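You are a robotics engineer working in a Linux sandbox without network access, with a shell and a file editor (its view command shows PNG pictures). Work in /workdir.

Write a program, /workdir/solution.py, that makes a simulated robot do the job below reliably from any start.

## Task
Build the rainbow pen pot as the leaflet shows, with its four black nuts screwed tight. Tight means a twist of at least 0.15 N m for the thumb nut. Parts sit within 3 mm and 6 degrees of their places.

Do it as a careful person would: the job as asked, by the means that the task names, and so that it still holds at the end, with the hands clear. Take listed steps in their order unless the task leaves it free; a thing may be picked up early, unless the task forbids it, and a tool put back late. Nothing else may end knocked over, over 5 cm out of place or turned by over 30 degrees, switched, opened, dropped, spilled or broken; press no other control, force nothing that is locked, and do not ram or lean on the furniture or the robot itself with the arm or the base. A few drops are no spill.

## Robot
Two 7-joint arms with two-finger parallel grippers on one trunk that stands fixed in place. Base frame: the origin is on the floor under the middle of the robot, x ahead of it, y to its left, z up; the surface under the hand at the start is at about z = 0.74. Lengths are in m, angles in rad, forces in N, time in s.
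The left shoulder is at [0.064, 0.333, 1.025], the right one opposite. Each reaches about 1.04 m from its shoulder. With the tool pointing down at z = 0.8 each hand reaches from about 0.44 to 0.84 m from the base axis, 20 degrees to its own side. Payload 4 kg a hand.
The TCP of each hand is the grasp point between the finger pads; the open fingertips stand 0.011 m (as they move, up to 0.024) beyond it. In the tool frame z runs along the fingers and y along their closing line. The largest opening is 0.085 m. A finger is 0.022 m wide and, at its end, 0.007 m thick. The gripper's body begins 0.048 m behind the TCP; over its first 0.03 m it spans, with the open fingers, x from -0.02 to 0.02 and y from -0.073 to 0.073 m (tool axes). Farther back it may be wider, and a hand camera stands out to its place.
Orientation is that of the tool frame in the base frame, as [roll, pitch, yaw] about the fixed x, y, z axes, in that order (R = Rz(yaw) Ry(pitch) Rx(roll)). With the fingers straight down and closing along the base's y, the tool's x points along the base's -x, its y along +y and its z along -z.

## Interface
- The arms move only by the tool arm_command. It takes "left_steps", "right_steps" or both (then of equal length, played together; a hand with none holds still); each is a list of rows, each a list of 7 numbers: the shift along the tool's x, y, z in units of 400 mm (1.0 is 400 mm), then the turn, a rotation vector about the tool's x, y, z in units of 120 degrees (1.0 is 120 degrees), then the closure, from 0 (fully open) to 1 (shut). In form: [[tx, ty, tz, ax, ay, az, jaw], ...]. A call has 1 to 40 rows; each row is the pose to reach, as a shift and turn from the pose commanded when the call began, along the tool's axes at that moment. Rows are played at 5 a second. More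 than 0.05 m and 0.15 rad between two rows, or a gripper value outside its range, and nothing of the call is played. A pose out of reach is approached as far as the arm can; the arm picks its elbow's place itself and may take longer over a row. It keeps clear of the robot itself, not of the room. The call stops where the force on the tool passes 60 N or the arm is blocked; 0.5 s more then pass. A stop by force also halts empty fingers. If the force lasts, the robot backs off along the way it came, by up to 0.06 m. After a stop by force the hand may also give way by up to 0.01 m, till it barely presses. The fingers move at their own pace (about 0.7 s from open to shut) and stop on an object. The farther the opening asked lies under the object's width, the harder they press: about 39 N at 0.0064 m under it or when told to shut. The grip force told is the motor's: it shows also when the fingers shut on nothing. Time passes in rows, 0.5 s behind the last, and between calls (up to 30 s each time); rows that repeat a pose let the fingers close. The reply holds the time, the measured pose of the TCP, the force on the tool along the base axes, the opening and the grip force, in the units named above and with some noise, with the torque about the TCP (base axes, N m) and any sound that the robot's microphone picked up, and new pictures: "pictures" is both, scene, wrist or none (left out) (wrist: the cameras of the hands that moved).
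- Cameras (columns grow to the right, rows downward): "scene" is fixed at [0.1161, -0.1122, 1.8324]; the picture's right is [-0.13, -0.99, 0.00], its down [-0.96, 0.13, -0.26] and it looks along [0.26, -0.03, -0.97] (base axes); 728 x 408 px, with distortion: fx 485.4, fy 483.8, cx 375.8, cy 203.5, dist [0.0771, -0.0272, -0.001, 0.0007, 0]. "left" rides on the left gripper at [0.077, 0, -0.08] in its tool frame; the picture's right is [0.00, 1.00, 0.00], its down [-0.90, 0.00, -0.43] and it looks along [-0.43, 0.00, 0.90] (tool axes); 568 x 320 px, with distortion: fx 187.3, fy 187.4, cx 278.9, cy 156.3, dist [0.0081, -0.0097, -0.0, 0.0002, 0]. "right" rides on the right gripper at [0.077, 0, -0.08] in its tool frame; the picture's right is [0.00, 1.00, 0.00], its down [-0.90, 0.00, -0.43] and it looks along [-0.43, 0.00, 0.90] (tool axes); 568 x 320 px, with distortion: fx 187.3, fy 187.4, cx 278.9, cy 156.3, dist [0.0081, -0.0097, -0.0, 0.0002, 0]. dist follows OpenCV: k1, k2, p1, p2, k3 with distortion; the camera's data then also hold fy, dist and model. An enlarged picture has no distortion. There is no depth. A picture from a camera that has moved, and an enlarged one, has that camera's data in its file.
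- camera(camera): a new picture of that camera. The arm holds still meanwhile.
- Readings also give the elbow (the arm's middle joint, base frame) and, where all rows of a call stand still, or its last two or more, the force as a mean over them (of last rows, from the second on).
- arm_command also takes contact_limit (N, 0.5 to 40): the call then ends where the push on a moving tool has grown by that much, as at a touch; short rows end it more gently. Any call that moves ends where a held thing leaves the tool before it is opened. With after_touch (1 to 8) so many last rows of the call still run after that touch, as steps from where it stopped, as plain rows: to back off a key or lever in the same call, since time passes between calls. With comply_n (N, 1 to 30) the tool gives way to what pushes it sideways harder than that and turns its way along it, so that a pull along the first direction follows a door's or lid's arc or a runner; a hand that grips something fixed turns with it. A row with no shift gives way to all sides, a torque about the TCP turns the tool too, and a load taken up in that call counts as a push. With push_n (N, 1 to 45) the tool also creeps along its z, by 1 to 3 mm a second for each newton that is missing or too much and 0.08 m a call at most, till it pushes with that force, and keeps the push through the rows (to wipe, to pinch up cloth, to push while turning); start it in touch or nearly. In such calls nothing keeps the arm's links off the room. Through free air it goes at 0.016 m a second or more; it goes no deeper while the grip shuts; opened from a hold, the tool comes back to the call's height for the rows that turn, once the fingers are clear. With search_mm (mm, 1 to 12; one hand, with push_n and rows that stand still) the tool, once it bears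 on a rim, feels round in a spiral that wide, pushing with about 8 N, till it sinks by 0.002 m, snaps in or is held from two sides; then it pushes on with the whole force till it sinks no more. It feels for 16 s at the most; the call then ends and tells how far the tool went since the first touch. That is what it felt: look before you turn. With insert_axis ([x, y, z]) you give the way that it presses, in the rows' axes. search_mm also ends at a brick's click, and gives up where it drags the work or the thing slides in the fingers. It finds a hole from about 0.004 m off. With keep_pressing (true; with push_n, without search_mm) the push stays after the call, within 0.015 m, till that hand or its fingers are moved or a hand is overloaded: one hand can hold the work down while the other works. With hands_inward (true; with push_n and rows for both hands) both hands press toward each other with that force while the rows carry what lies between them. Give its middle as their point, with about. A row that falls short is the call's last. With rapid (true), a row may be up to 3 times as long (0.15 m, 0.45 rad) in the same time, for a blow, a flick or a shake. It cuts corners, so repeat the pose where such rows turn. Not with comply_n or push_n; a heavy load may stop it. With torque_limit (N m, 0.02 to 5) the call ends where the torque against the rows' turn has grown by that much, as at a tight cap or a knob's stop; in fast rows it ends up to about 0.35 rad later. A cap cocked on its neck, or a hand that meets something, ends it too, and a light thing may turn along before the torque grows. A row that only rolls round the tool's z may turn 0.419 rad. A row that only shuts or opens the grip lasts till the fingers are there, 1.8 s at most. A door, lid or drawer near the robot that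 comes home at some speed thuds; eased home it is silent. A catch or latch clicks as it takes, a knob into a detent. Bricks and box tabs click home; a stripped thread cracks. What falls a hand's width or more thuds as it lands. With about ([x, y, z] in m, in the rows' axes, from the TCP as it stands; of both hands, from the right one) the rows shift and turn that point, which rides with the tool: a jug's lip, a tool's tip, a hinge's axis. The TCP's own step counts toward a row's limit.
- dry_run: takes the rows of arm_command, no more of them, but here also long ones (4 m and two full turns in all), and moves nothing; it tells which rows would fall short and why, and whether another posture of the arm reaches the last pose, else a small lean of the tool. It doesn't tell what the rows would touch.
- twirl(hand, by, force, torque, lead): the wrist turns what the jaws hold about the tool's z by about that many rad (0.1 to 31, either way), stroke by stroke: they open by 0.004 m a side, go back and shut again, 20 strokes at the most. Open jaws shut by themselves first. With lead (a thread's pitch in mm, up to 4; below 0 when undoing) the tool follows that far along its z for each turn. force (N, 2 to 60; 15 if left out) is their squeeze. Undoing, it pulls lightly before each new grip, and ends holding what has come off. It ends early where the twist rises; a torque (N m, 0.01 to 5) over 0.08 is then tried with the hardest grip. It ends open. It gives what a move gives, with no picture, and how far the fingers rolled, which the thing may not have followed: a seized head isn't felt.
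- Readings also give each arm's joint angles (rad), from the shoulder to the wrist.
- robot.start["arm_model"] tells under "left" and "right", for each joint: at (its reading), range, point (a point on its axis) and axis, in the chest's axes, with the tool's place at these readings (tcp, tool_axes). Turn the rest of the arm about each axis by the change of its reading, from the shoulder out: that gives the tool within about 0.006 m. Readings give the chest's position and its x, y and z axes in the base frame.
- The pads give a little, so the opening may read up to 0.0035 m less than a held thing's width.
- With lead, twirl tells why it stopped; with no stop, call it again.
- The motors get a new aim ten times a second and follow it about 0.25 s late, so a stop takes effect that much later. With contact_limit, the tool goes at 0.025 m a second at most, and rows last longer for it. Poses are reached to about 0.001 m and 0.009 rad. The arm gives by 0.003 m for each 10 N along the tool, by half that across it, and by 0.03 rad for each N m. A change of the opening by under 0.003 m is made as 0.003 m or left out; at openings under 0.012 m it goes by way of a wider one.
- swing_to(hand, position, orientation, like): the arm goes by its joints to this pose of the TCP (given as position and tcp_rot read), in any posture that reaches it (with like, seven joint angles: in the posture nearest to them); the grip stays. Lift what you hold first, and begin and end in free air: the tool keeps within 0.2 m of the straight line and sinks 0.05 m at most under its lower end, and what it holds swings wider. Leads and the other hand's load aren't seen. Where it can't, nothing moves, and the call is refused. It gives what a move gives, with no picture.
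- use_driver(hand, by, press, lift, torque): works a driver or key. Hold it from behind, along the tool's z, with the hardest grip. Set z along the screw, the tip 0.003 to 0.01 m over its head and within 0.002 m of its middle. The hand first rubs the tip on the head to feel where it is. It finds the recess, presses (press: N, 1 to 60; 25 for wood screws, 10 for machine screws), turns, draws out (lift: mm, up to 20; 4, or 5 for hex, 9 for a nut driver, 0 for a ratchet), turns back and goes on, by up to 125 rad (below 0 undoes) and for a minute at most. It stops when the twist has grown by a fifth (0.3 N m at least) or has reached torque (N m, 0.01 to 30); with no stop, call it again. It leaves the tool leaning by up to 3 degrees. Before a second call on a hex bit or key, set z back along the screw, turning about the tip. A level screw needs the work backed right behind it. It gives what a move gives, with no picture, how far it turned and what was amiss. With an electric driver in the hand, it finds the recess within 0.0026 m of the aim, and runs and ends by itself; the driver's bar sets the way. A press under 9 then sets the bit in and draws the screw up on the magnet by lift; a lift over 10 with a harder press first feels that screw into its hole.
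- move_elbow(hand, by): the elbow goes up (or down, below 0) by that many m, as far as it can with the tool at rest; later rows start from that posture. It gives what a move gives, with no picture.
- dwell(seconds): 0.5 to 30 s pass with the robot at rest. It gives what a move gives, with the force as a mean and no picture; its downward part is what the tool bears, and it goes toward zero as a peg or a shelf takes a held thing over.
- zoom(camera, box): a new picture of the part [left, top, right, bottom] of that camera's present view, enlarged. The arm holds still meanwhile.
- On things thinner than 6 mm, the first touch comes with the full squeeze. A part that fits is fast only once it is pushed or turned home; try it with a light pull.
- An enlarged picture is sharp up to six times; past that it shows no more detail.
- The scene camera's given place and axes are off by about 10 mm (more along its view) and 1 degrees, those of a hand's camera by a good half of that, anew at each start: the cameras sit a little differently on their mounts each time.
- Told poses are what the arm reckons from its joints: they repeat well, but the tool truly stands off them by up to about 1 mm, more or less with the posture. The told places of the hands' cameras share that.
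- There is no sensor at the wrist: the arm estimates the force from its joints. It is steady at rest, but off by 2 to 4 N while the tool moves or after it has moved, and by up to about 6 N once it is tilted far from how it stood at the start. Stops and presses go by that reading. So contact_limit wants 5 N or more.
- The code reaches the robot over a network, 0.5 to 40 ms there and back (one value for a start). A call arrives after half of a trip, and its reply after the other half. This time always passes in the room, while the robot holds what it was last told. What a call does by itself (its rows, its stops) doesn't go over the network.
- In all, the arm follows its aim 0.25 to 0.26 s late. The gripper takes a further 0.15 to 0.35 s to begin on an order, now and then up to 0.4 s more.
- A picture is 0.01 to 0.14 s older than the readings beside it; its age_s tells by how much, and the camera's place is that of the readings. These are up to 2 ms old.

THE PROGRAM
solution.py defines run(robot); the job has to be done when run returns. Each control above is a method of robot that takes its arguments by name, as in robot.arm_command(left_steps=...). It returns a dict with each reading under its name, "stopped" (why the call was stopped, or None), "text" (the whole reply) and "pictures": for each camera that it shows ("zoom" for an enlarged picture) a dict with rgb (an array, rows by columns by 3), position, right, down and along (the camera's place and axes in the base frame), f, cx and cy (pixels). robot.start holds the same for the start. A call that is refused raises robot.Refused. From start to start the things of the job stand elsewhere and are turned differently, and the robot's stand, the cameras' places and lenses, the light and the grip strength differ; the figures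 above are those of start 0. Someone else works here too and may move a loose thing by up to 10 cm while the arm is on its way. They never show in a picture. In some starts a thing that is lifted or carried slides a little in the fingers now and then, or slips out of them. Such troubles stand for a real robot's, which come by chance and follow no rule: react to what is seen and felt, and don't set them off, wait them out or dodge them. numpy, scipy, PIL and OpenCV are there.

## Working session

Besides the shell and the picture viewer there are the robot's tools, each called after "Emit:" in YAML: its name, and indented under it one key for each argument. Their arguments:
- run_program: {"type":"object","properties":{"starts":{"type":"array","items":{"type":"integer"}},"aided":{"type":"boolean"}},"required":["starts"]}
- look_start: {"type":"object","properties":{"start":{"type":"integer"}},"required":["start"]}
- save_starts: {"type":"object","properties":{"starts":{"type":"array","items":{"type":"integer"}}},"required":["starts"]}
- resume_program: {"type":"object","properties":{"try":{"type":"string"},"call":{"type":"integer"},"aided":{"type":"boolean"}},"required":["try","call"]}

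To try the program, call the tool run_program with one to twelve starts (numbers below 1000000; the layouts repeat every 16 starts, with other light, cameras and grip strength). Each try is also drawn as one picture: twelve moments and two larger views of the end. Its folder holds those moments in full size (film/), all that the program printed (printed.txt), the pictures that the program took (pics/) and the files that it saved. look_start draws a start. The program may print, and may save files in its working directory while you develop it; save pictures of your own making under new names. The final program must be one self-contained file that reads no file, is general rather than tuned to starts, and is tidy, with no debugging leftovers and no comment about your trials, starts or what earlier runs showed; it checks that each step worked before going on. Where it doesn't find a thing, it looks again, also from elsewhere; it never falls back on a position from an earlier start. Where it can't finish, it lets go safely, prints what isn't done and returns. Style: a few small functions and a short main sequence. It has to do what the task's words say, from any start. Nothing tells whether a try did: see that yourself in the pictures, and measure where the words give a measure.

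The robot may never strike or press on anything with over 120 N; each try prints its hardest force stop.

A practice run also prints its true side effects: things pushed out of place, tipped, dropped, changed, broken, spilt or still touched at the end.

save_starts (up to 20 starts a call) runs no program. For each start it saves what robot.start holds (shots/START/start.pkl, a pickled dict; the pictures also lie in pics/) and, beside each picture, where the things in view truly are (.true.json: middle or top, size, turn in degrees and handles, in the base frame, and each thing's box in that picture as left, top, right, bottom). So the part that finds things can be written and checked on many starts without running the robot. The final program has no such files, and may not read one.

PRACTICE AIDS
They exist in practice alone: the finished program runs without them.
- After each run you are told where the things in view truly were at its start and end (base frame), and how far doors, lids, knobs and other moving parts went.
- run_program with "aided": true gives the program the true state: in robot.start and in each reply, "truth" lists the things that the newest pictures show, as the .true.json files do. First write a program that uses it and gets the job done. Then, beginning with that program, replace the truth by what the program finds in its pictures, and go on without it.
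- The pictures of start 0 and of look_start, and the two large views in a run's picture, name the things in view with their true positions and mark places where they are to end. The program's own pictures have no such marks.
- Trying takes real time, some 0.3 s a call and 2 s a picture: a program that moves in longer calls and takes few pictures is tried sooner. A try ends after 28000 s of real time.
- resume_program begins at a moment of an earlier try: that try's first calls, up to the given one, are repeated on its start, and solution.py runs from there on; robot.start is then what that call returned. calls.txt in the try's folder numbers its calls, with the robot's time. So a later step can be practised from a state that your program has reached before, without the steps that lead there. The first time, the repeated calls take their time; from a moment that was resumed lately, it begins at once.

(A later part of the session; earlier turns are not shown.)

```bash
cd /workdir && cat src/3_arm.py
```

```text
# ---------------------------------------------------------------- moving

def tool_axes(heading, lean):
    """The tool's axes: fingers down, camera toward heading, then tipped so that they point toward lean."""
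    tipped = Rotation.from_rotvec([lean[1], -lean[0], 0]) * Rotation.from_euler("z", heading)
    return tipped.as_matrix() * [1, -1, -1]


def hand_boxes(opening):
    """The half of the hand on its +y side: finger, link, knuckle, palm and camera, as x, y and z ranges."""
    gap = opening / 2 / MM
    return MM * np.array([[-11, 11, gap, gap + 13, -22, 23.5], [-16, 16, gap, gap + 34, -48, -18],
                          [-20, 20, 0, 67, -62, -48], [-38, 38, 0, 45, -160, -82], [-56, 98, 0, 18, -160, -82]])


def clearance(aim, opening, points):
    """How far the hand stays from the points on its way along the fingers to this aim."""
    x, y, z = ((points - aim[:3]) @ tool_axes(aim[3], aim[4:])).T
    return min(np.max([box[0] - x, x - box[1], abs(y) - box[3], z - box[5]], 0).min(initial=1)
               for box in hand_boxes(opening))


def raised(aim, z):
    return np.r_[aim[:2], z, aim[3:]]


class Arm:
    """One arm. An aim is (x, y, z, heading, lean x, lean y) of its tool."""

    def __init__(self, robot, name):
        self.robot, self.name, self.side = robot, name, 1 if name == "left" else -1
        self.shoulder = np.array(robot.start["arm_model"][name]["point"][1]) + robot.start["chest position"]
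        self.mount, self.calibrated, self.opening = np.zeros(6), False, 85 * MM
        self.home = np.array([0.465, 0.46 * self.side, 1.0, 0.3 * self.side, 0, 0])
        self.settle(robot.start)

    def read(self, reply):
        self.position, self.joints, self.elbow, self.width, turn = (
            np.array(reply[f"{self.name}_{key}"]) for key in ("position", "joint angles", "elbow", "grip_width", "tcp_rot"))
        self.axes = Rotation.from_euler("xyz", turn).as_matrix()
        return reply

    def settle(self, reply):
        """Takes the pose at which the robot itself has left the tool as the aim."""
        self.read(reply)
        self.aim = np.r_[self.position, self.bearing(self.position) - self.side * self.joints[6], 0, 0]
        self.aim = self.measured()
        return reply

    def measured(self):
        """The aim that the tool stands at by its readings."""
        x, y, z = self.axes[:, 2]
        lean = np.array([x, y]) / np.sinc(np.arccos(np.clip(-z, -1, 1)) / np.pi)
        turn = tool_axes(self.aim[3], lean).T @ self.axes
        return np.r_[self.position, self.aim[3] - np.arctan2(turn[1, 0], turn[0, 0]), lean]

    def bearing(self, point):
        return np.arctan2(point[1] - self.shoulder[1], point[0] - self.shoulder[0])

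    def twist(self, aim):
        """How far the wrist is rolled from the middle of its range."""
        return wrap(aim[3] - self.bearing(aim))

    def strain(self, aim):
        """How far the wrist lies outside its easy distance from the shoulder, or across the trunk."""
        span = np.linalg.norm(aim[:3] - 0.31 * tool_axes(aim[3], aim[4:])[:, 2] - self.shoulder)
        return max(0.26 - span, span - 0.715, (-self.side * self.bearing(aim) - 1.22) / 2, 0)

    def holds(self, width):
        return self.opening == 0 and abs(self.width - width) < 1.6 * MM

    def empty(self):
        return self.opening == 0 and self.width < 5 * MM

    def move(self, aim=None, opening=None, step=0.04, turn=0.14, hold=1, **options):
        """Goes straight to an aim; tells whether it got there without a stop."""
        aim = self.aim if aim is None else np.array(aim, float)
        self.opening = self.opening if opening is None else opening
        way = aim - self.aim
        count = int(max(np.linalg.norm(way[:3]) / step, (abs(way[3]) + np.linalg.norm(way[4:])) / turn)) + 1
        path = [self.aim + way * k / count for k in range(1, count + 1)] + [aim] * hold
        for first in range(0, len(path), 20):
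            axes, rows = tool_axes(self.aim[3], self.aim[4:]), []
            for stop in path[first:first + 20]:
                rotation = Rotation.from_matrix(axes.T @ tool_axes(stop[3], stop[4:])).as_rotvec()
                if rows and rotation @ rows[-1][3:6] < -1:
                    rotation *= 1 - 2 * np.pi / np.linalg.norm(rotation)
                rows.append(np.r_[(stop - self.aim)[:3] @ axes / 0.4, rotation / np.radians(120),
                                  1 - self.opening / (85 * MM)].tolist())
            reply = self.read(self.robot.arm_command(**{f"{self.name}_steps": rows}, **options))
            self.aim = stop.copy()
            if reply["stopped"] or np.linalg.norm(self.position - stop[:3]) > 8 * MM:
                self.aim = self.measured()
                return False
        return True

    def travel(self, aim, opening=None):
        """Goes through free air, keeping the wrist's roll in range, the elbow up and the shoulder unwound."""
        aim = np.r_[aim[:3], self.bearing(aim) + self.twist(aim), aim[4:]]
        arrived = self.move(aim, opening)
        if self.joints[1] < 0 or not (arrived or self.empty()):
            note("UNWIND", self.name, arrived, self.joints, aim)
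            self.move(self.home)
            self.settle(self.robot.swing_to(
                hand=self.name, position=self.home[:3].tolist(), orientation=[np.pi, 0, self.home[3]],
                like=[-self.home[3], 0.35, 0, 1.6, 0, 1.2, 0]))
            note("swung", self.joints, self.aim)
            arrived = self.move(aim)
        self.aim += (self.measured() - self.aim) / 3
        if abs((self.elbow - self.shoulder)[:2] @ unit(self.bearing(aim) + np.pi / 2)) > 0.16:
            self.read(self.robot.move_elbow(hand=self.name, by=0.3))
        return arrived

    def lower(self, aim):
        """Goes slowly to an aim and stops at a touch."""
        return self.move(aim, contact_limit=10, hold=0)

    def lift(self):
        return self.aim[2] > TRAVEL - 2 * MM or self.move(raised(self.aim, TRAVEL), hold=0)

    def park(self):
        if np.linalg.norm(self.position - self.home[:3]) > 0.02:
            self.lift()
            self.travel(self.home)

    def twirl(self):
        """Screws the nut between the fingers on by up to two turns; tells how far and whether it got tight."""
        reply = self.settle(self.robot.twirl(hand=self.name, by=4 * np.pi, lead=1, torque=TWIST))
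        self.opening = self.width
        note("twirl", reply["fingers rolled"], reply["strokes"], reply["stopped"], self.aim, self.width)
        return reply["fingers rolled"], "torque asked" in (reply["stopped"] or "")

    def look(self, points=None):
        """A picture from this hand, enlarged to frame the points if there are any."""
        if points is None:
            reply = self.robot.camera(camera=self.name)
        else:
            x, y, z = ((points - self.position) @ self.axes - CAMERA).T
            wide, depth = self.robot.start["pictures"][self.name], 0.903 * z - 0.43 * x
            pixels = np.c_[y, -0.903 * x - 0.43 * z] / depth[:, None] * wide["f"] + [wide["cx"], wide["cy"]]
            size = np.array(wide["rgb"].shape[1::-1])
            half = size * min(0.5, ((np.ptp(pixels, axis=0) / 2 + 16) / size).max())
            middle = np.clip((pixels.min(0) + pixels.max(0)) / 2, half, size - half)
            reply = self.robot.zoom(camera=self.name, box=np.r_[middle - half, middle + half].tolist())
        fingers = [np.array(list(itertools.product(box[:2], box[2:4] * side, box[4:]))) @ self.axes.T + self.position
                   for box in hand_boxes(self.width)[:3] for side in (1, -1)]
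        picture = dict(next(iter(reply["pictures"].values())), position=self.position + self.axes @ CAMERA)
        return View(picture, self.mount, fingers)
```

```bash
cd /workdir && cat src/4_job.py
```

```text
# ---------------------------------------------------------------- gripping

class Grip:
    """A way to hold a part: with which arm, turned how far from it, shifted along it and leaning."""

    def __init__(self, arm, part, turn, shift, lean):
        self.arm, self.part, self.turn, self.lean = arm, part, turn, np.array(lean)
        self.opening, self.marks, self.slopes = part.width + 10 * MM, None, None
        self.plain = arm.name == "right" and not (shift or self.lean.any() or part.tipped)
        x, y, z = tool_axes(0, lean)[2]
        corner = abs(x) * 11 * MM + abs(y) * (self.opening / 2 + 7 * MM)
        self.inside = np.array([-shift, 0, FINGERTIP + (part.height / 2 - 2 * MM - corner) / z])

    def aim(self, pose=None):
        """The aim at which the fingers stand round the part at this pose, just clear of what it rests on."""
        pose = self.part.pose if pose is None else pose
        heading = pose[5] + self.turn
        lean = self.lean @ [unit(heading), unit(heading + np.pi / 2)]
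        return np.r_[pose[:3] - tool_axes(heading, lean) @ self.inside, heading, lean]

    def cost(self, obstacles, pose=None):
        aim = self.aim(pose)
        strain = max(self.arm.strain(aim), self.arm.strain(raised(aim, TRAVEL)))
        room = clearance(aim, self.opening, obstacles)
        missed = sum(np.exp(-abs(wrap(aim - tried, np.pi)) @ [50, 50, 0, 1.5, 2, 2])
                     for arm, tried in self.part.missed if arm is self.arm)
        return (strain / MM + max(0, 3 - room / MM) * 2 + max(0, 1 - room / 0.02) + abs(self.arm.twist(aim)) ** 3 / 20
                + 4 * (not self.plain) + abs(self.lean) @ [6, 15] + 50 * abs(self.inside[0]) + 5 * missed)

    def holds(self):
        return self.arm.holds(self.part.width)

    def carry(self):
        """Sets the part's pose to where the hand should be holding it."""
        self.part.pose = np.r_[self.arm.position + self.arm.axes @ self.inside, 0, 0, self.arm.measured()[3] - self.turn]

    def measure(self):
        """Finds how the part sits in the fingers while it still rests on the table; tells whether it sits well."""
        arm, part, planned = self.arm, self.part, self.inside
        view = arm.look(part.bodies()[0])
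        keep("held", held=(part.kind, part.pose), mount=self.arm.mount)
        fit(view, part, part.flat, [4 * MM, 2 * MM, MM])
        points, self.slopes = marks(view, part)
        self.marks, self.inside = (points - arm.position) @ arm.axes, (part.pose[:3] - arm.position) @ arm.axes
        self.turn = arm.measured()[3] - part.pose[5]
        note("held", part.kind, self.inside * 1000, agreement(view, part), self.arm.width, truth_in_hand(self.arm))
        return np.linalg.norm(self.inside - planned) < 5 * MM and agreement(view, part) > 0.45

    def follow(self, view):
        """Allows for any slide in the fingers, by finding the part's edges again in a later picture."""
        slides = np.mgrid[-5:5.1:1, 0:1, -8:8.1:0.5].reshape(3, -1).T * MM
        pixels = view.project((self.marks + slides[:, None]) @ self.arm.axes.T + self.arm.position)
        likeness = (view.sample(view.slopes(), pixels) @ self.slopes.conj()).real / len(self.slopes)
        slide = slides[(likeness - abs(slides) @ [30, 0, 10]).argmax()]
        note("SLID" if np.linalg.norm(slide) > 0.6 * MM else "same", slide * 1000, likeness.max())
        self.marks, self.inside = self.marks + slide, self.inside + slide
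        self.carry()

    def take(self):
        """Shuts the fingers on the part and lifts it; tells whether they hold it."""
        arm, aim = self.arm, self.aim()
        aim[3] = arm.aim[3] + wrap(aim[3] - arm.aim[3])
        start = aim - np.r_[tool_axes(aim[3], aim[4:])[:, 2], 0, 0, 0] * 22 * MM
        arm.move(raised(start, TRAVEL), hold=0)
        if arm.lower(start) and arm.lower(aim):
            arm.move(opening=0)
        if self.holds() and (not self.plain or self.measure()):
            return arm.lift() and self.holds()
        note("MISSED", self.part.kind, arm.width * 1000, (arm.position - aim[:3]) * 1000)
        self.part.missed.append((arm, aim))
        return False

    def release(self):
        """Opens the fingers, draws them back along their own line and lifts them."""
        self.arm.move(opening=self.opening)
        if self.lean.any():
            self.arm.move(self.arm.aim - np.r_[self.arm.axes[:, 2], 0, 0, 0] * 22 * MM, hold=0)
        self.arm.lift()


def grips(arm, part):
    """The ways to take a part; a tipped bead or nut is taken with its top toward the camera."""
    if part.round:
        choices = ([0], [0], [-0.45, -0.3], [0]) if part.tipped else (np.arange(16) * np.pi / 8, [0], LEANS, [0])
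    else:
        choices = [0, np.pi], [0, -0.02, 0.02, -0.035, 0.035], LEANS, [0] if part.tipped else LEANS[:3]
    return [Grip(arm, part, turn, shift, lean) for turn, shift, *lean in itertools.product(*choices)]


# ---------------------------------------------------------------- the table

class Table:
    """What lies on the table, and the two arms that work at it."""

    def __init__(self, robot):
        self.left, self.right = Arm(robot, "left"), Arm(robot, "right")
        self.loose, self.strays, self.field, self.pot, self.leaflet = [], [], [], None, None
        self.surveys = itertools.cycle([(0.45, 0), (0.39, -0.08), (0.52, 0.08)])

    def use(self, arm):
        """Gets the other arm out of this one's way."""
        (self.left if arm is self.right else self.right).park()

    def sweep(self, arm, x, stations):
        """Pictures from above a row of stations, out with the camera on one side and back with it on the other."""
        self.use(arm)
        arm.lift()
        views = []
        for heading, row in ((-np.pi / 2, stations), (np.pi / 2, stations[::-1])):
            for y in row:
                arm.travel([x, y, 1.03, heading, 0, 0], opening=85 * MM)
                views.append(arm.look())
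        if not arm.calibrated:
            arm.calibrated = calibrate(views, 30 * MM) and calibrate(views, 8 * MM)
            note("mount", arm.name, arm.mount * 1000, arm.calibrated)
        return views

    def survey(self):
        """Finds the loose parts, the base and the leaflet; each call looks from other places."""
        x, shift = next(self.surveys)
        views = (self.sweep(self.left, x, np.array([-0.02, 0.2]) + shift)
                 + self.sweep(self.right, x, np.array([-0.55, -0.35, -0.15, 0.05]) + shift))
        things = distinct(sightings(views, 8 * MM, self.pot))
        self.pot = self.pot or next((thing for thing in things if thing.kind == "wood"), None)
        self.loose, self.strays = [thing for thing in things if thing.kind != "wood"], []
        self.field += [thing.pose[:2] for thing in things]
        if self.leaflet is None:
            self.leaflet = tall_points(views)
        note("SURVEY", "".join(sorted(t.kind[:2] for t in self.loose)), len(self.loose), self.pot and self.pot.pose, len(self.leaflet))
        keep("survey", loose=[(t.kind, t.pose) for t in self.loose], leaflet=self.leaflet)

    def obstacles(self, part=None):
        """Points on everything but this part."""
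        things = self.loose + self.strays + [self.pot]
        return np.vstack([self.leaflet] + [thing.rims() for thing in things if thing is not part])

    def best_grip(self, parts):
        costs = {}
        for part in parts:
            points = self.obstacles(part)
            points = points[np.linalg.norm(points[:, :2] - part.pose[:2], axis=1) < 0.22]
            costs.update({grip: grip.cost(points) for arm in (self.right, self.left) for grip in grips(arm, part)})
        best = min(costs, key=costs.get)
        note("grip", best.arm.name, best.part.kind, best.aim(), "shift", best.inside[0], "cost", costs[best])
        return best

    def confirm(self, arm, part):
        """Looks at a part and round it; tells whether all lies as it was thought to."""
        found, unchanged = False, True
        for frame in (part.pose[:3] + 0.07 * np.array([[1, 1, 0], [1, -1, 0], [-1, -1, 0], [-1, 1, 0]]), None):
            view = arm.look(frame)
            for thing in (thing for kind, _ in LAYERS for thing in find(view, kind, self.pot) if thing.apart(part) < 0.16):
                known = next((other for other in self.loose + self.strays
                              if other.kind == thing.kind and other.apart(thing) < 17 * MM), None)
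                if known is None:
                    note("STRAY", thing.kind, thing.pose[[0, 1, 5]], thing.score)
                    self.strays.append(thing)
                    unchanged = False
                    continue
                turned = 0 if thing.round else wrap(thing.pose[5] - known.pose[5], np.pi)
                if known is part or known.apart(thing) > 6 * MM or abs(turned) > 0.12:
                    note("seen", thing.kind, (thing.pose - known.pose)[:2] * 1000, turned, thing.score)
                    unchanged &= known.apart(thing) < 6 * MM and abs(turned) < 0.12
                    known.pose = np.r_[thing.pose[:5], known.pose[5] + turned]
                found |= known is part
            if found:
                return unchanged
        note("LOST", part.kind, part.pose[[0, 1, 5]])
        self.loose.remove(part)
        return False

    def approach(self, kind):
        """Hovers over a part of this kind till a picture confirms where it lies; gives the grip for it."""
        surveys = 0
        for _ in range(16):
            parts = [part for part in self.loose if part.kind == kind]
            if parts:
                grip = self.best_grip(parts)
                self.use(grip.arm)
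                grip.arm.travel(raised(grip.aim(), TRAVEL), opening=grip.opening)
                if self.confirm(grip.arm, grip.part):
                    return grip
            elif (surveys := surveys + 1) <= 3:
                self.survey()
        raise Unfinished(f"no {kind} part could be found")

    def free_place(self, grip):
        """A pose on the table, clear of everything, at which the right hand can take the part plainly."""
        part, points = grip.part, self.obstacles(grip.part)
        spots = np.mgrid[0.2:0.8:0.02, -0.7:0.3:0.02].reshape(2, -1).T
        spots = spots[Delaunay(self.field).find_simplex(spots) >= 0]
        others, away = cKDTree(points[:, :2]), np.linalg.norm(spots - self.pot.pose[:2], axis=1)
        awkward = sum(np.maximum(0, abs(np.linalg.norm(spots - arm.shoulder[:2], axis=1) - 0.47) - 0.16)
                      for arm in (self.right, grip.arm))
        choices = []
        for yaw in part.pose[5] + np.arange(-3, 3.1, 0.5):
            line = np.linspace(-0.5, 0.5, 5)[:, None] * (part.size[0] - part.size[1]) * unit(yaw)
            room = others.query(spots[:, None] + line)[0].min(1)
            costs = (np.maximum(0, 45 * MM - room) + np.maximum(0, 0.17 - away) / 2 + awkward) / MM + 5 * away
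            for number in costs.argsort()[:60:4]:
                pose = np.r_[spots[number], TABLE + part.height / 2, 0, 0, yaw]
                choices.append((costs[number] + grip.cost(points, pose) + abs(yaw - part.pose[5]) / 3, pose))
        note("free", *min(choices, key=lambda choice: choice[0]))
        return min(choices, key=lambda choice: choice[0])[1]

    def put_down(self, grip):
        """Lays what the hand carries on a free place of the table, right side up if it was tipped, and lets go."""
        arm, part = grip.arm, grip.part
        carried = arm.opening == 0 and not arm.empty() and arm.position[2] > TABLE + 40 * MM
        if carried:
            if part.tipped:
                grip.lean = grip.lean + [1.25, 0] if part.round else np.array([0, 0.95])
            pose = self.free_place(grip)
            arm.lift()
            if arm.travel(raised(grip.aim(pose), TRAVEL)):
                arm.lower(raised(arm.aim, grip.aim(pose)[2] - 2 * MM))
            self.loose[self.loose.index(part)] = Thing(part.kind, *pose[[0, 1, 5]])
        lost = arm.empty()
        grip.release()
        if lost:
            note("EMPTY", part.kind)
            self.survey()


# ---------------------------------------------------------------- building

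def layers():
    """The leaflet's steps: each one's kind of part and its slots, as poses on the base."""
    floor = 9 * MM
    for kind, places in LAYERS:
        height = np.ptp(SHAPES[kind][:, 2])
        yield kind, [np.array([x, y, floor + height / 2 + THREAD * (kind == "nut"), 0, 0, yaw]) for x, y, yaw in places]
        floor += height


def hover(arm, pot, slot):
    """Goes above a slot with the camera along it, or for a corner slot looking across the pot."""
    aims = [np.r_[place(slot[:3], pot.pose)[:2], TRAVEL, pot.pose[5] + slot[5] + turn, 0, 0] for turn in (0, np.pi)]
    if slot[0] and slot[1]:
        aims = [np.r_[aims[0][:3], pot.pose[5] + np.arctan2(*way), 0, 0] for way in ([0, -slot[0]], [-slot[1], 0])]
    arm.travel(min(aims, key=lambda aim: abs(arm.twist(aim))))


def locate_pot(table, slot=np.zeros(6), grip=None):
    """Measures the pot from above this slot, and how the part in this grip sits."""
    arm, pot = table.right, table.pot
    for _ in range(4):
        hover(arm, pot, slot)
        if grip and not grip.holds():
            return
        held, before = [grip.part] if grip else [], pot.pose.copy()
        if grip:
            grip.carry()
        view = arm.look(np.vstack([body for thing in [pot] + held for body in thing.bodies()]))
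        if grip:
            grip.follow(view)
        keep("pot", pot=(pot.pose, pot.solids), held=grip and (grip.part.kind, grip.part.pose), mount=arm.mount)
        fit(view, pot, pot.flat, [5 * MM, 2 * MM, MM], held)
        note("pot", (pot.pose - before)[[0, 1, 5]] * 1000, agreement(view, pot, held))
        if abs(pot.pose - before) @ [1, 1, 0, 0, 0, POST] < 4 * MM and agreement(view, pot, held) > 0.55:
            return
        if agreement(view, pot, held) < 0.65:
            search(arm.look(), pot)
            note("SEARCH", (pot.pose - before)[[0, 1, 5]] * 1000)
    raise Unfinished("the pot could not be made out")


def thread_on(table, grip, slot):
    """Lowers the held part over its posts, feeling round for them if it lands on top; tells whether it went down."""
    arm, part, pot = grip.arm, grip.part, table.pot
    locate_pot(table, slot, grip)
    turn = 0 if part.round else wrap(pot.pose[5] + slot[5] - part.pose[5], np.pi)
    aim = grip.aim(np.r_[place(slot[:3], pot.pose), 0, 0, part.pose[5] + turn])
    height = aim[2] + TABLE + 125 * MM - (place(slot[:3], pot.pose)[2] - part.height / 2)
    for touch in range(14):
        spot = aim + np.r_[0.6 * MM * np.sqrt(touch) * unit(2.4 * touch), 0, 0, 0, 0]
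        if grip.holds() and arm.move(raised(spot, height), hold=0):
            arm.lower(spot)
        note("down", touch, (arm.measured() - aim)[:3] * 1000)
        if not grip.holds() or arm.position[2] < aim[2] + (3 if part.kind == "nut" else 7) * MM:
            return grip.holds()
        note("BLOCKED")
        height = arm.position[2] + 3 * MM
    arm.lift()
    return False


def shows_new_part(table, kind, slot):
    """Whether the part just let go of is seen at its slot; if so, it is part of the pot from now on."""
    arm, pot = table.right, table.pot
    pot.solids.append((kind, place(SHAPES[kind], slot)))
    for attempt in range(3):
        if attempt:
            locate_pot(table)
            arm.travel(np.r_[place(slot[:3], pot.pose)[:2], TRAVEL, 1.5 - attempt, 0, 0])
        view = arm.look(np.vstack(pot.bodies()))
        keep("new", pot=(pot.pose, pot.solids), mount=table.right.mount)
        fit(view, pot, pot.flat, [3 * MM, MM])
        note("new", agreement(view, pot, last=True), agreement(view, pot))
        if agreement(view, pot, last=True) > 0.3:
            return True
    pot.solids.pop()
    return False


def add(table, kind, slots):
    """Fetches a part of this kind and fits it at the nearest of these slots; gives the slots left."""
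    for _ in range(14):
        grip = table.approach(kind)
        slot = min(slots, key=lambda slot: np.linalg.norm(place(slot[:3], table.pot.pose) - grip.part.pose[:3]))
        at_pot = False
        try:
            at_pot = grip.take() and grip.plain and (thread_on(table, grip, slot) or grip.arm.empty())
        finally:
            if not at_pot:
                table.put_down(grip)
        if at_pot:
            if kind == "nut" and grip.holds():
                grip.arm.twirl()
            grip.release()
            if shows_new_part(table, kind, slot):
                table.loose.remove(grip.part)
                return [other for other in slots if other is not slot]
            note("GONE", kind)
            table.survey()
    raise Unfinished(f"a {kind} part could not be fitted")


# ---------------------------------------------------------------- tightening

def steady(table, nuts):
    """The left hand takes one of these nuts from the side; gives the aim to go back to."""
    arm, points, choices = table.left, table.obstacles(), []
    for nut, heading in itertools.product(nuts, np.radians([-90, -105, -75])):
        along = np.r_[tool_axes(heading, 1.3 * unit(heading))[:, 2], 0, 0, 0]
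        aim = np.r_[nut[:2], nut[2] + 3 * MM, heading, 1.3 * unit(heading)] - along * 11 * MM
        room = clearance(aim, 44 * MM, points[(points[:, 2] > nut[2] - THREAD) & (np.linalg.norm(points - nut, axis=1) > 0.03)])
        choices.append((arm.strain(aim - along * 0.1) + max(0, 0.04 - room) + abs(heading + np.pi / 2) / 100, aim, along))
    _, aim, along = min(choices, key=lambda choice: choice[0])
    if arm.move(aim - along * 0.1, opening=44 * MM) and arm.lower(aim):
        arm.move(opening=0)
    note("steady", np.array([c[0] for c in choices]), aim, arm.width, arm.joints)
    return aim - along * 0.1


def tighten(arm, nut):
    """Screws a nut down till it withstands the twist twice running; tells whether it did."""
    rolled, tight, seated = 0, False, False
    arm.travel(np.r_[nut[:2], TRAVEL, -0.3, 0, 0])
    for _ in range(8):
        if not seated and arm.lower(np.r_[nut[:2], nut[2] + 14 * MM, arm.aim[3], 0, 0]):
            was_tight, (roll, tight) = tight, arm.twirl()
            rolled += roll
            seated = was_tight and tight and roll < 1
    note("TIGHT", seated, rolled)
    arm.lift()
    return seated


def turn_pot(table):
    """Turns the pot half round on the table, by the top stick that suits the wrist's range best."""
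    arm, pot = table.right, table.pot
    middle = arm.bearing(pot.pose) + np.pi / 2
    start = min((np.r_[place(slot[:3], pot.pose) + [0, 0, 20 * MM], middle + wrap(pot.pose[5] + slot[5] - middle, np.pi), 0, 0]
                 for kind, slots in layers() for slot in slots if kind in ("blue", "purple")), key=lambda aim: abs(aim[3] - middle))
    arm.travel(raised(start, TRAVEL), opening=30 * MM)
    if arm.lower(start) and arm.move(opening=0) and arm.holds(18 * MM):
        arm.move(np.r_[2 * pot.pose[:2] - start[:2], start[2], start[3] - np.pi, 0, 0], step=0.01, turn=0.08)
        pot.pose[5] += arm.aim[3] - start[3]
    note("turned", start, arm.aim, arm.joints)
    arm.move(opening=30 * MM)
    arm.lift()


def tighten_nuts(table):
    """Tightens the nuts on the pot's right half while the left hand holds it, and turns it round for the rest."""
    left, right, loose = table.left, table.right, set(range(4))
    for _ in range(7):
        locate_pot(table)
        if not loose:
            return
        nuts = [place(slot[:3], table.pot.pose) for slot in dict(layers())["nut"]]
        on_right = {number for number in range(4) if nuts[number][1] < table.pot.pose[1] + 5 * MM}
        if not loose & on_right:
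            turn_pot(table)
            continue
        right.travel(np.r_[nuts[min(loose & on_right)][:2], TRAVEL, -0.3, 0, 0], opening=36 * MM)
        back = steady(table, [nut for number, nut in enumerate(nuts) if number not in on_right])
        try:
            loose -= {number for number in sorted(loose & on_right) if left.holds(26 * MM) and tighten(right, nuts[number])}
        finally:
            left.move(opening=44 * MM)
            left.move(back)
            left.park()
    if loose:
        raise Unfinished(f"{len(loose)} of the nuts could not be tightened")


def run(robot):
    table = Table(robot)
    try:
        for _ in range(3):
            if table.pot is None:
                table.survey()
        if table.pot is None:
            raise Unfinished("the base could not be found")
        for kind, slots in layers():
            while slots:
                slots = add(table, kind, slots)
        tighten_nuts(table)
        print("The pot is built and its four nuts are tight.")
    except (Unfinished, robot.Refused) as reason:
        print("Not done:", reason)
    table.right.park()
```

```bash
cd /workdir && ls dev runs | head -150; cat dev/build.sh dev/log.py dev/lib.py dev/tags.sh dev/f dev/q3.py dev/x1.py
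```

```text
dev:
base0.py
base1.py
build.sh
col.py
d1.py
d2.py
e1.py
e2.py
e3.py
e4.py
e5.py
e6.py
e7.py
e8.py
e9.py
f
fit0.py
g1.py
g2.py
g3.py
g4.py
h1.py
h2.py
h3.py
h4.py
lib.py
log.py
mont.py
n1.py
n2.py
off.npy
p1.py
ph.py
q1.py
q2.py
q3.py
resume.py
s1.py
s2.py
side.py
stat.py
sv.py
sv2.py
t1.py
t2.py
t3.py
tags.sh
tri.py
x.npy
x1.py

runs:
002_start15
003_start15
004_start15
005_start15
006_start15
007_start15
008_start15
010_start1
010_start12
010_start3
010_start7
011_start7
013_start4
014_start4
015_start4
016_start4
017_start7
018_start16
019_start16
020_start4
021_start32
021_start33
021_start34
021_start35
021_start36
021_start37
021_start38
021_start39
021_start40
021_start41
021_start42
021_start43
022_start35
022_start38
022_start42
#!/bin/bash
cd /workdir; cat src/[0-9]_*.py "$@" dev/log.py > solution.py; python3 -c "import solution"


# ======================= DEV WRAPPER =======================
import pickle, time, traceback, sys
class Rec:
    def __init__(s, robot):
        s.r = robot; s.start = robot.start; s.Refused = robot.Refused; s.log = [('start', {}, robot.start, '')]
    def __getattr__(s, name):
        f = getattr(s.r, name)
        def call(**kw):
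            r = f(**kw)
            who = '/'.join(x.name for x in traceback.extract_stack()[-5:-1])
            d = dict(r); d.pop('text', None) if not r.get('stopped') and name == 'arm_command' and 'sound' not in r['text'] and 'heard' not in r['text'] else None
            s.log.append((name, kw, d, who))
            if r.get('stopped'): note('STOP', who, r['stopped'][:150])
            return r
        return call
REC = None
NOTES = []
def note(*a):
    t = next((e[2]['time'] for e in REC.log[::-1] if 'time' in e[2]), 0)
    NOTES.append('[%d %.0fs] ' % (len(REC.log) - 1, t) + ' '.join(str(np.round(x, 4).tolist()) if isinstance(x, (np.ndarray, float, np.floating)) else str(x) for x in a))
def keep(tag, **kw): REC.log.append(('keep:' + tag, kw, {}, '')) if False else KEPT.append((tag, len(REC.log) - 1, pickle.dumps(kw)))
KEPT = []
_run = run
def run(robot):
    global REC
    REC = Rec(robot); t0 = time.time()
    try:
        _run(REC)
    except Exception:
        NOTES.append(traceback.format_exc()); print(traceback.format_exc()[-600:])
    finally:
        open('notes.txt', 'w').write('\n'.join(NOTES) + '\n')
        pickle.dump((REC.log, KEPT), open('log.pkl', 'wb'))
        print('wall %.0f cpu %.0f' % (time.time() - t0, time.process_time()))
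def truth_in_hand(arm):
    t = REC.log[-1][2].get('truth') or []
    near = [o for o in t if 'centre' in o and 'base' not in o['name'] and np.linalg.norm(np.array(o['centre']) - arm.position) < 0.045]
    return [(((np.array(o['centre']) - arm.position) @ arm.axes * 1000).round(1).tolist(), o.get('tilt')) for o in near]
import pickle,sys,glob,time,os
sys.path.insert(0,'/workdir/dev')
from mont import mont
def note(*a): pass
def keep(*a,**k): pass
def truth_in_hand(a): pass
for f in sorted(glob.glob('/workdir/src/[0-9]_*.py')): exec(compile(open(f).read(),f,'exec'))
np.set_printoptions(linewidth=200,precision=4,suppress=True)
COL=dict(table=(255,255,255),nut=(0,0,0),bead=(200,100,255),red=(0,0,255),orange=(0,128,255),wood=(90,150,190),yellow=(0,255,255),green=(0,160,0),blue=(255,0,0),purple=(160,0,110))
def cmap(v):
    im=np.zeros(v.names.shape+(3,),'u1')
    for k,c in COL.items(): im[v.names==k]=c
    return im
class Run:
    def __init__(s,name):
        d=glob.glob(f'/workdir/runs/{name}')[-1];s.dir=d
        s.log,k=pickle.load(open(d+'/log.pkl','rb'));s.kept=[(t,i,pickle.loads(b)) for t,i,b in k];s.mounts={'left':np.zeros(6),'right':np.zeros(6)}
        for l in open(d+'/notes.txt'):
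            if '] mount' in l: s.mounts[l.split()[3]]=np.array(eval(l[l.index('[',2):l.rindex(']')+1]))/1000
    def state(s,i,arm):
        for e in s.log[i::-1]:
            if arm+'_position' in e[2]: r=e[2];return np.array(r[arm+'_position']),Rotation.from_euler('xyz',r[arm+'_tcp_rot']).as_matrix(),r[arm+'_grip_width']
    def view(s,i,mount=None):
        n,kw,r,_=s.log[i];arm=kw['camera'];p,R,w=s.state(i,arm)
        fingers=[np.array(list(itertools.product(b[:2],b[2:4]*side,b[4:])))@R.T+p for b in hand_boxes(w)[:3] for side in (1,-1)]
        v=View(dict(next(iter(r['pictures'].values())),position=p+R@CAMERA),s.mounts[arm] if mount is None else mount,fingers);v.truth=r.get('truth');return v
    def shots(s): return [i for i,e in enumerate(s.log) if e[0] in('camera','zoom')]
def draw(view,things,k=2,hand=True):
    im=cv2.resize(np.clip(view.rgb[:,:,::-1]*200,0,255).astype('u1'),None,fx=k,fy=k,interpolation=cv2.INTER_CUBIC)
    for b in view.hand if hand else []:
        c,p=hull(view,b);cv2.polylines(im,[((p[c]+.5)*k).astype(int)],True,(255,255,0),1)
    for t in things:
        P,N,_=outline(view,t,[o for o in things if o is not t])
        for u in view.project(place(P,t.pose)): cv2.circle(im,tuple((((u+.5)*k-.5)*16).astype(int).tolist()),16,(0,255,0),-1,cv2.LINE_AA,4)
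        u=view.project(t.pose[:3])*k
        if hasattr(t,'score'): cv2.putText(im,'%s %.2f'%(t.kind[:2],t.score),(int(u[0])+8,int(u[1])-8),0,.45,(0,0,255),1,cv2.LINE_AA)
    return im
def shown(v): return draw(v,[x for k in SHAPES for x in find(v,k)])
#!/bin/bash
for d in runs/$1_start*; do echo "$(basename $d): $(grep -oE '\] (SURVEY|STRAY|LOST|MISSED|SLID|BLOCKED|EMPTY|SEARCH|UNWIND|TIGHT|DONE|STOP|[A-Z]{4,})' $d/notes.txt | cut -c3- | sort | uniq -c | awk '{printf "%s:%s ",$2,$1}')"; done
#!/bin/bash
sed 's/\.\([0-9][0-9][0-9]\)[0-9]*/.\1/g; s/ [0-9]*s\]/]/' | cut -c1-${1:-150}
def tighten_nuts(table):
    locate_pot(table); note("DONE")
def photos(table, part, tag):
    arm = table.right
    for h in (-2.0, -0.7, 0.6, 1.9):
        arm.travel(np.r_[part.pose[:2], TRAVEL, h, 0, 0], opening=part.width + 0.01)
        view = arm.look(part.pose[:3] + 0.07 * np.array([[1, 1, 0], [1, -1, 0], [-1, -1, 0], [-1, 1, 0]]))
        keep("photo", tag_=tag, kind=part.kind, pose=part.pose)
        seen = [t for t in find(view, part.kind, table.pot) if t.apart(part) < 0.08]
        if seen:
            part.pose[:2] = min(seen, key=part.apart).pose[:2]
    near = [(o['name'], o['centre'], o.get('tilt')) for o in REC.log[-1][2]['truth'] if 'centre' in o and np.linalg.norm(np.array(o['centre'][:2]) - part.pose[:2]) < 0.03]
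    note("photos", tag, part.pose, near)
    return view

def turn_once(table, part, tipped_now, tag):
    """quarter turn; returns new thing with yaw = heading of the turn"""
    arm = table.right
    turns = [0] if tipped_now else np.arange(16) * np.pi / 8
    pts = table.obstacles(part)
    grip = min((Grip(arm, part, t, 0, (-0.45, 0)) for t in turns), key=lambda g: g.cost(pts))
    note("cost", grip.cost(pts))
    arm.travel(raised(grip.aim(), TRAVEL), opening=grip.opening)
    ok = grip.take(); note("took", ok, arm.width)
    i = table.loose.index(part); part.tipped = True
    table.put_down(grip)
    new = table.loose[i]; heading = arm.aim[3]
    new = table.loose[i] = Thing(part.kind, *new.pose[:2], heading + np.pi * (tag == "nut-side2") * 0, tipped=not tipped_now)
    view = photos(table, new, tag)
    if new.tipped:
        fit(view, new, new.flat, [4 * MM, 2 * MM, MM]); note("fitted", new.pose, heading)
    return new

def run(robot):
    table = Table(robot); arm = table.right
    table.survey()
    try:
        grip = table.approach("bead"); part = grip.part
        if grip.arm is arm:
            part = turn_once(table, part, False, "bead-side")
            part = turn_once(table, part, True, "bead-up")
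        part = table.approach("nut").part
        photos(table, part, "nut-up0")
        for k, tag in enumerate(["nut-side1", "nut-down", "nut-side2", "nut-up"]):
            part = turn_once(table, part, k % 2 == 1, tag)
    except Exception:
        note(traceback.format_exc())
    try:
        grip = table.approach("yellow"); part = grip.part
        grip.take(); i = table.loose.index(part)
        grip.lean = np.array([0, 1.4]); pose = table.free_place(grip)
        arm.travel(raised(grip.aim(pose), TRAVEL)); arm.lower(raised(arm.aim, 0.745)); note("low", arm.position)
        arm.move(opening=0.04); arm.move(arm.aim - np.r_[arm.axes[:, 2], 0, 0, 0] * 22 * MM, hold=0); arm.lift()
        part = table.loose[i] = Thing("yellow", *pose[[0, 1, 5]], tipped=True)
        view = photos(table, part, "stick-side")
        fit(view, part, part.flat, [6 * MM, 3 * MM, MM])
        grip = table.best_grip([part]); arm.travel(raised(grip.aim(), TRAVEL), opening=grip.opening)
        note("took", grip.take(), arm.width); table.put_down(grip)
        photos(table, table.loose[i], "stick-flat")
    except Exception:
        note(traceback.format_exc())
    try:
        table.loose = [t for t in table.loose if t is not part or t.kind != "nut"]
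        grip = table.approach("nut"); grip.take(); part, pot = grip.part, table.pot
        for slot in dict(layers())["nut"][:3]:
            out = []
            for off in [(0, 0), (.7, 0), (-.7, 0), (0, .7), (0, -.7), (1.4, 0), (-1.4, 0), (0, 1.4), (0, -1.4)]:
                locate_pot(table, slot, grip)
                aim = grip.aim(np.r_[place(slot[:3], pot.pose), 0, 0, part.pose[5]])
                spot = aim + np.r_[arm.axes[:, :2] @ off * MM, 0, 0, 0]
                arm.move(raised(spot, aim[2] + 0.015), hold=0); e = (arm.position - aim[:3]) @ arm.axes * 1000
                arm.lower(raised(spot, aim[2] + 0.003))
                out.append('%s(%.1f,%.1f,%.1f)' % ('ok' if arm.position[2] < aim[2] + 0.0042 else 'X', *e[:2], (arm.position[2] - aim[2]) * 1000))
                arm.lift()
            note("MAP", *out)
        table.put_down(grip)
    except Exception:
        note(traceback.format_exc())
```

View /workdir/start0/pics/000_scene.png

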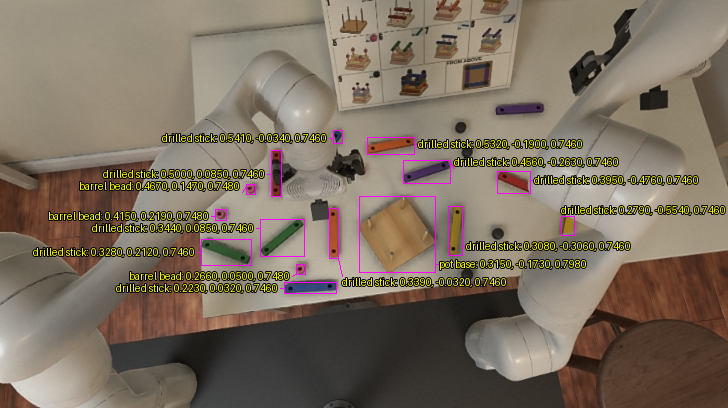

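```bash
cd /workdir && dev/tags.sh 021; for s in 38 42; do echo; grep -E "MAP|pot |STOP" runs/022_start$s/notes.txt | tail -32 | dev/f 260 | tail -16; done
```

```text
021_start32: LOST:1 MISSED:11 STOP:2 STRAY:1 SURVEY:2 UNWIND:10 
021_start33: BLOCKED:3 DONE:1 EMPTY:1 LOST:1 STOP:5 STRAY:2 SURVEY:4 
021_start34: DONE:1 EMPTY:1 SEARCH:1 SLID:12 STOP:7 SURVEY:2 
021_start35: EMPTY:1 MISSED:1 SLID:9 STOP:1 SURVEY:2 
021_start36: BLOCKED:1 EMPTY:1 SLID:1 STOP:2 SURVEY:5 UNWIND:1 
021_start37: EMPTY:3 MISSED:1 SLID:11 STOP:3 SURVEY:4 UNWIND:2 
021_start38: BLOCKED:5 DONE:1 SLID:6 STOP:5 SURVEY:1 
021_start39: DONE:1 EMPTY:1 MISSED:1 SLID:1 STOP:1 STRAY:2 SURVEY:2 
021_start40: BLOCKED:12 DONE:1 LOST:1 SLID:10 STOP:12 STRAY:1 SURVEY:1 
021_start41: EMPTY:4 MISSED:11 SLID:3 STOP:3 STRAY:2 SURVEY:5 UNWIND:2 
021_start42: BLOCKED:2 DONE:1 EMPTY:1 MISSED:1 SLID:2 STOP:2 STRAY:1 SURVEY:2 
021_start43: DONE:1 LOST:3 MISSED:2 SLID:2 STOP:4 STRAY:3 SURVEY:2 

[242] pot [-0.122, 0.231, 0.139] 0.740
[247] pot [0.121, -0.142, -0.577] 0.741
[249] STOP run/run/lower/move stopped in row 1 (right hand): the force on the tool changed by as much as was asked; the commanded pose now lies on the row's line, as far along as t
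[252] pot [0.127, 0.139, 0.392] 0.744
[257] pot [-0.172, -0.094, 2.188] 0.75
[262] pot [0.085, 0.160, -0.341] 0.745
[265] MAP X(0.2,0.5,4.9) X(1.1,-0.0,5.2) ok(-0.7,-0.2,2.8) X(-0.6,0.2,4.9) X(-0.3,-0.4,4.8) X(1.0,-0.3,5.3) ok(-0.3,0.1,3.1) X(0.0,1.4,5.6) X(-0.0,-1.2,5.0)
[267] pot [-0.473, 0.558, -0.734] 0.755
[272] pot [-0.287, -0.178, 3.733] 0.75
[277] pot [-0.001, 0.018, 0.234] 0.752
[282] pot [0.651, 3.394, 1.115] 0.333
[285] pot [1.371, 4.001, 4.0] 0.346
[288] pot [-0.535, 5.47, 8.995] 0.348
[291] pot [0.171, 5.165, 10.068] 0.340
    raise Unfinished("the pot could not be made out")
<run_path>.Unfinished: the pot could not be made out

[176] STOP run/run/lower/move stopped in row 4 (right hand): the force on the tool changed by as much as was asked; the commanded pose now lies on the row's line, as far along as t
[213] pot [-0.480, -0.277, -0.339] 0.779
[215] STOP run/run/lower/move stopped in row 1 (right hand): the force on the tool changed by as much as was asked; the commanded pose now lies on the row's line, as far along as t
[218] pot [-0.412, 0.226, -0.138] 0.768
[223] pot [0.084, 0.148, 0.457] 0.779
[228] pot [0.005, -0.558, -1.587] 0.775
[233] pot [-0.139, 0.267, -0.568] 0.772
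[238] pot [0.079, 0.041, 0.834] 0.779
[240] STOP run/run/lower/move stopped in row 1 (right hand): the force on the tool changed by as much as was asked; the commanded pose now lies on the row's line, as far along as t
[243] pot [0.101, 0.091, -0.311] 0.774
[248] pot [-2.314, -3.111, 5.300] 0.376
[251] pot [-2.091, -3.750, -3.180] 0.373
[254] pot [-2.254, -2.954, 3.747] 0.373
[257] pot [-2.265, -3.26, -4.415] 0.366
    raise Unfinished("the pot could not be made out")
<run_path>.Unfinished: the pot could not be made out
```

```bash
cd /workdir && for s in 33 34 38 39 40 42 43; do echo $s; awk '/held nut/{p=1} p' runs/021_start$s/notes.txt | grep -E "down|BLOCK|twirl|STOP" | dev/f 130 | head -14; done
```

```text
33
[394] down [-0.274, -0.516, 2.298, -1.998, -1.925, 0.802] [-1.1, -0.1, 7.3]
[395] twirl 12.566 5 None [0.493, -0.277, 0.876, -3.245, -0.005, -0.000] 0.038
[413] down [-0.603, 0.275, 1.703, 0.000, -2.057, -0.344] [-1.8, -0.2, 4.6]
[414] twirl 12.566 5 None [0.504, -0.191, 0.875, -3.262, 0.002, 0.000] 0.038
[430] STOP add/thread_on/lower/move stopped in row 1 (right hand): the force on the tool changed by as much as was asked; the comm
[430] down [-0.147, -0.063, 4.495, -2.0, -0.073, -0.588] [1.2, -1.4, 2.2]
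[430] BLOCKED
[435] down [-0.014, 0.319, 1.295, -0.002, 1.664, -2.820] [-0.1, 0.3, 1.6]
[436] twirl 12.566 6 None [0.591, -0.205, 0.877, -0.127, -0.012, -0.005] 0.038
[451] STOP add/thread_on/lower/move stopped in row 1 (right hand): the force on the tool changed by as much as was asked; the comm
[451] down [-0.294, 0.052, 5.098, 1.985, -3.721, 2.165] [1.6, -0.2, 2.1]
[451] BLOCKED
[456] STOP add/thread_on/lower/move stopped in row 1 (right hand): the force on the tool changed by as much as was asked; the comm
[456] down [0.260, -0.319, 5.298, -0.008, 3.877, -1.062] [0.4, -0.5, 1.6]
34
[514] STOP add/thread_on/lower/move stopped in row 1 (right hand): the force on the tool changed by as much as was asked; the comm
[514] down [-0.070, -0.298, 1.701, 0.0, -0.702, -1.429] [-1.2, 2.0, 1.2]
[515] twirl 12.566 5 None [0.292, -0.232, 0.875, -3.607, -0.000, 0.004] 0.038
[538] STOP add/thread_on/lower/move stopped in row 1 (right hand): the force on the tool changed by as much as was asked; the comm
[538] down [-0.164, -0.066, 1.703, -0.0, -1.899, 0.747] [0.0, -0.4, 2.3]
[539] twirl 12.566 6 None [0.341, -0.158, 0.877, -0.59, -0.003, -0.008] 0.038
[554] STOP add/thread_on/lower/move stopped in row 1 (right hand): the force on the tool changed by as much as was asked; the comm
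[554] down [0.319, -0.161, 1.806, -2.003, 1.351, -5.204] [-0.7, 1.5, 2.1]
[555] twirl 12.566 6 None [0.412, -0.207, 0.876, -0.588, 0.001, -0.011] 0.038
[570] STOP add/thread_on/lower/move stopped in row 1 (right hand): the force on the tool changed by as much as was asked; the comm
[570] down [-0.184, 0.197, 1.403, -2.001, 4.956, -5.193] [-0.8, 1.5, 0.7]
[571] twirl 12.566 5 None [0.361, -0.281, 0.874, -3.728, 0.000, -0.008] 0.038
38
[319] STOP add/thread_on/lower/move stopped in row 1 (right hand): the force on the tool changed by as much as was asked; the comm
[319] down [0.571, -0.229, 5.802, -0.997, 4.090, -1.342] [-1.3, -0.9, 0.4]
[319] BLOCKED
[324] STOP add/thread_on/lower/move stopped in row 1 (right hand): the force on the tool changed by as much as was asked; the comm
[324] down [0.179, 1.008, 4.802, -2.0, -1.789, -0.579] [1.9, -3.0, 1.9]
[324] BLOCKED
[371] STOP add/thread_on/lower/move stopped in row 1 (right hand): the force on the tool changed by as much as was asked; the comm
[371] down [-0.223, 0.255, 4.897, 0.0, 2.556, -0.047] [-0.6, -1.5, 0.9]
[371] BLOCKED
[376] STOP add/thread_on/lower/move stopped in row 1 (right hand): the force on the tool changed by as much as was asked; the comm
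[376] down [-0.035, 0.041, 4.696, -0.0, -1.802, 0.957] [1.9, -1.7, 1.7]
[376] BLOCKED
[395] down [-0.340, -0.016, 1.697, -0.003, 1.296, -3.139] [-0.5, -2.5, 4.4]
[396] twirl 10.978 5 None [0.303, -0.127, 0.876, 0.911, 0.007, -0.008] 0.038
39
[362] down [0.812, 0.247, 1.696, 0.003, 3.022, -1.550] [2.3, -0.7, 3.3]
[363] twirl 12.566 6 None [0.664, -0.218, 0.876, 0.017, -0.012, -0.000] 0.038
[380] down [0.857, 0.374, 1.499, -0.002, 3.004, 1.583] [3.7, -2.8, 3.4]
[381] twirl 12.566 5 None [0.661, -0.305, 0.875, -3.157, -0.003, 0.001] 0.038
[397] STOP add/thread_on/lower/move stopped in row 1 (right hand): the force on the tool changed by as much as was asked; the comm
[397] down [0.070, -0.189, 1.599, 1.992, 2.019, 1.568] [1.4, -0.9, 1.2]
[398] twirl 12.566 5 None [0.574, -0.303, 0.876, -3.159, -0.004, 0.001] 0.038
[414] down [0.367, 0.447, 1.601, -0.0, -0.118, -3.590] [1.5, -1.8, 4.2]
[415] twirl 12.566 5 None [0.575, -0.217, 0.876, -3.173, -0.0, -0.000] 0.038
40
[309] down [-0.093, 0.683, 1.398, -0.001, 3.729, 0.021] [-1.2, 0.9, 3.0]
[310] twirl 12.566 5 None [0.455, -0.106, 0.874, -1.842, -0.003, 0.001] 0.038
[325] down [-0.859, -0.313, 1.691, 0.001, -0.394, 0.102] [-0.5, -0.6, 5.0]
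[326] twirl 12.566 5 None [0.539, -0.128, 0.877, -1.827, -0.005, -0.000] 0.038
[369] STOP add/thread_on/lower/move stopped in row 1 (right hand): the force on the tool changed by as much as was asked; the comm
[369] down [-0.009, 0.225, 5.507, 0.994, -2.071, -1.499] [-0.5, 1.1, 2.3]
[369] BLOCKED
[374] STOP add/thread_on/lower/move stopped in row 1 (right hand): the force on the tool changed by as much as was asked; the comm
[374] down [-0.133, -0.521, 5.006, -2.0, -2.071, -1.499] [0.6, 1.3, 1.0]
[374] BLOCKED
[379] STOP add/thread_on/lower/move stopped in row 1 (right hand): the force on the tool changed by as much as was asked; the comm
[379] down [0.283, 0.309, 6.006, -2.0, 3.998, 0.958] [-0.5, 1.0, 1.1]
[379] BLOCKED
[438] STOP add/thread_on/lower/move stopped in row 1 (right hand): the force on the tool changed by as much as was asked; the comm
42
[360] STOP add/thread_on/lower/move stopped in row 1 (right hand): the force on the tool changed by as much as was asked; the comm
[360] down [0.365, -0.258, 5.101, 0.0, 0.014, 0.407] [1.2, -1.7, 0.0]
[360] BLOCKED
[365] down [-0.130, -0.734, 1.801, 0.0, 0.014, 0.407] [0.4, -2.6, 8.2]
[366] twirl 12.566 5 None [0.389, -0.278, 0.876, -3.171, -0.003, -0.010] 0.038
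[381] down [-0.646, -0.591, 1.396, -0.993, 1.070, 1.546] [-3.0, -1.3, 4.0]
[382] twirl 12.566 5 None [0.392, -0.191, 0.874, -3.183, -0.004, 0.000] 0.038
[398] down [-0.384, -0.069, 1.899, -0.007, 1.973, -0.522] [-0.8, -1.9, 5.5]
[399] twirl 12.566 5 None [0.480, -0.198, 0.876, -3.202, 0.008, -0.001] 0.038
[426] STOP add/thread_on/lower/move stopped in row 1 (right hand): the force on the tool changed by as much as was asked; the comm
[426] down [-0.056, -0.200, 4.703, 0.0, -0.038, -0.591] [0.5, -2.8, 1.7]
[426] BLOCKED
[431] down [-0.125, 0.004, 1.802, 0.001, 3.108, 1.369] [-0.7, -1.5, 5.2]
[432] twirl 12.566 5 None [0.473, -0.285, 0.875, -3.216, 0.008, -0.009] 0.038
43
[364] STOP add/put_down/lower/move stopped in row 4 (right hand): the force on the tool changed by as much as was asked; the comma
[378] down [0.434, 0.120, 1.594, -0.0, -0.055, 1.591] [-0.2, -0.2, 5.8]
[379] twirl 12.566 5 None [0.375, -0.042, 0.876, -3.103, 0.003, 0.006] 0.038
[395] down [0.825, -0.319, 1.703, -1.998, -0.009, 0.407] [-1.0, -1.2, 4.5]
[396] twirl 12.566 5 None [0.370, -0.134, 0.877, -3.114, 0.007, -0.003] 0.038
[414] STOP add/thread_on/lower/move stopped in row 1 (right hand): the force on the tool changed by as much as was asked; the comm
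[414] down [0.432, 0.145, 1.603, 0.0, 1.952, -0.735] [2.1, 0.1, 2.8]
[415] twirl 12.566 6 None [0.281, -0.127, 0.874, -0.073, 0.001, -0.004] 0.038
[422] STOP add/take/lower/move stopped in row 4 (right hand): the force on the tool changed by as much as was asked; the commanded
[442] down [0.176, 0.434, 1.400, 0.003, -2.872, 1.813] [-1.8, 0.2, 3.6]
[443] twirl 12.566 6 None [0.284, -0.042, 0.876, -0.087, -0.009, -0.000] 0.038
```

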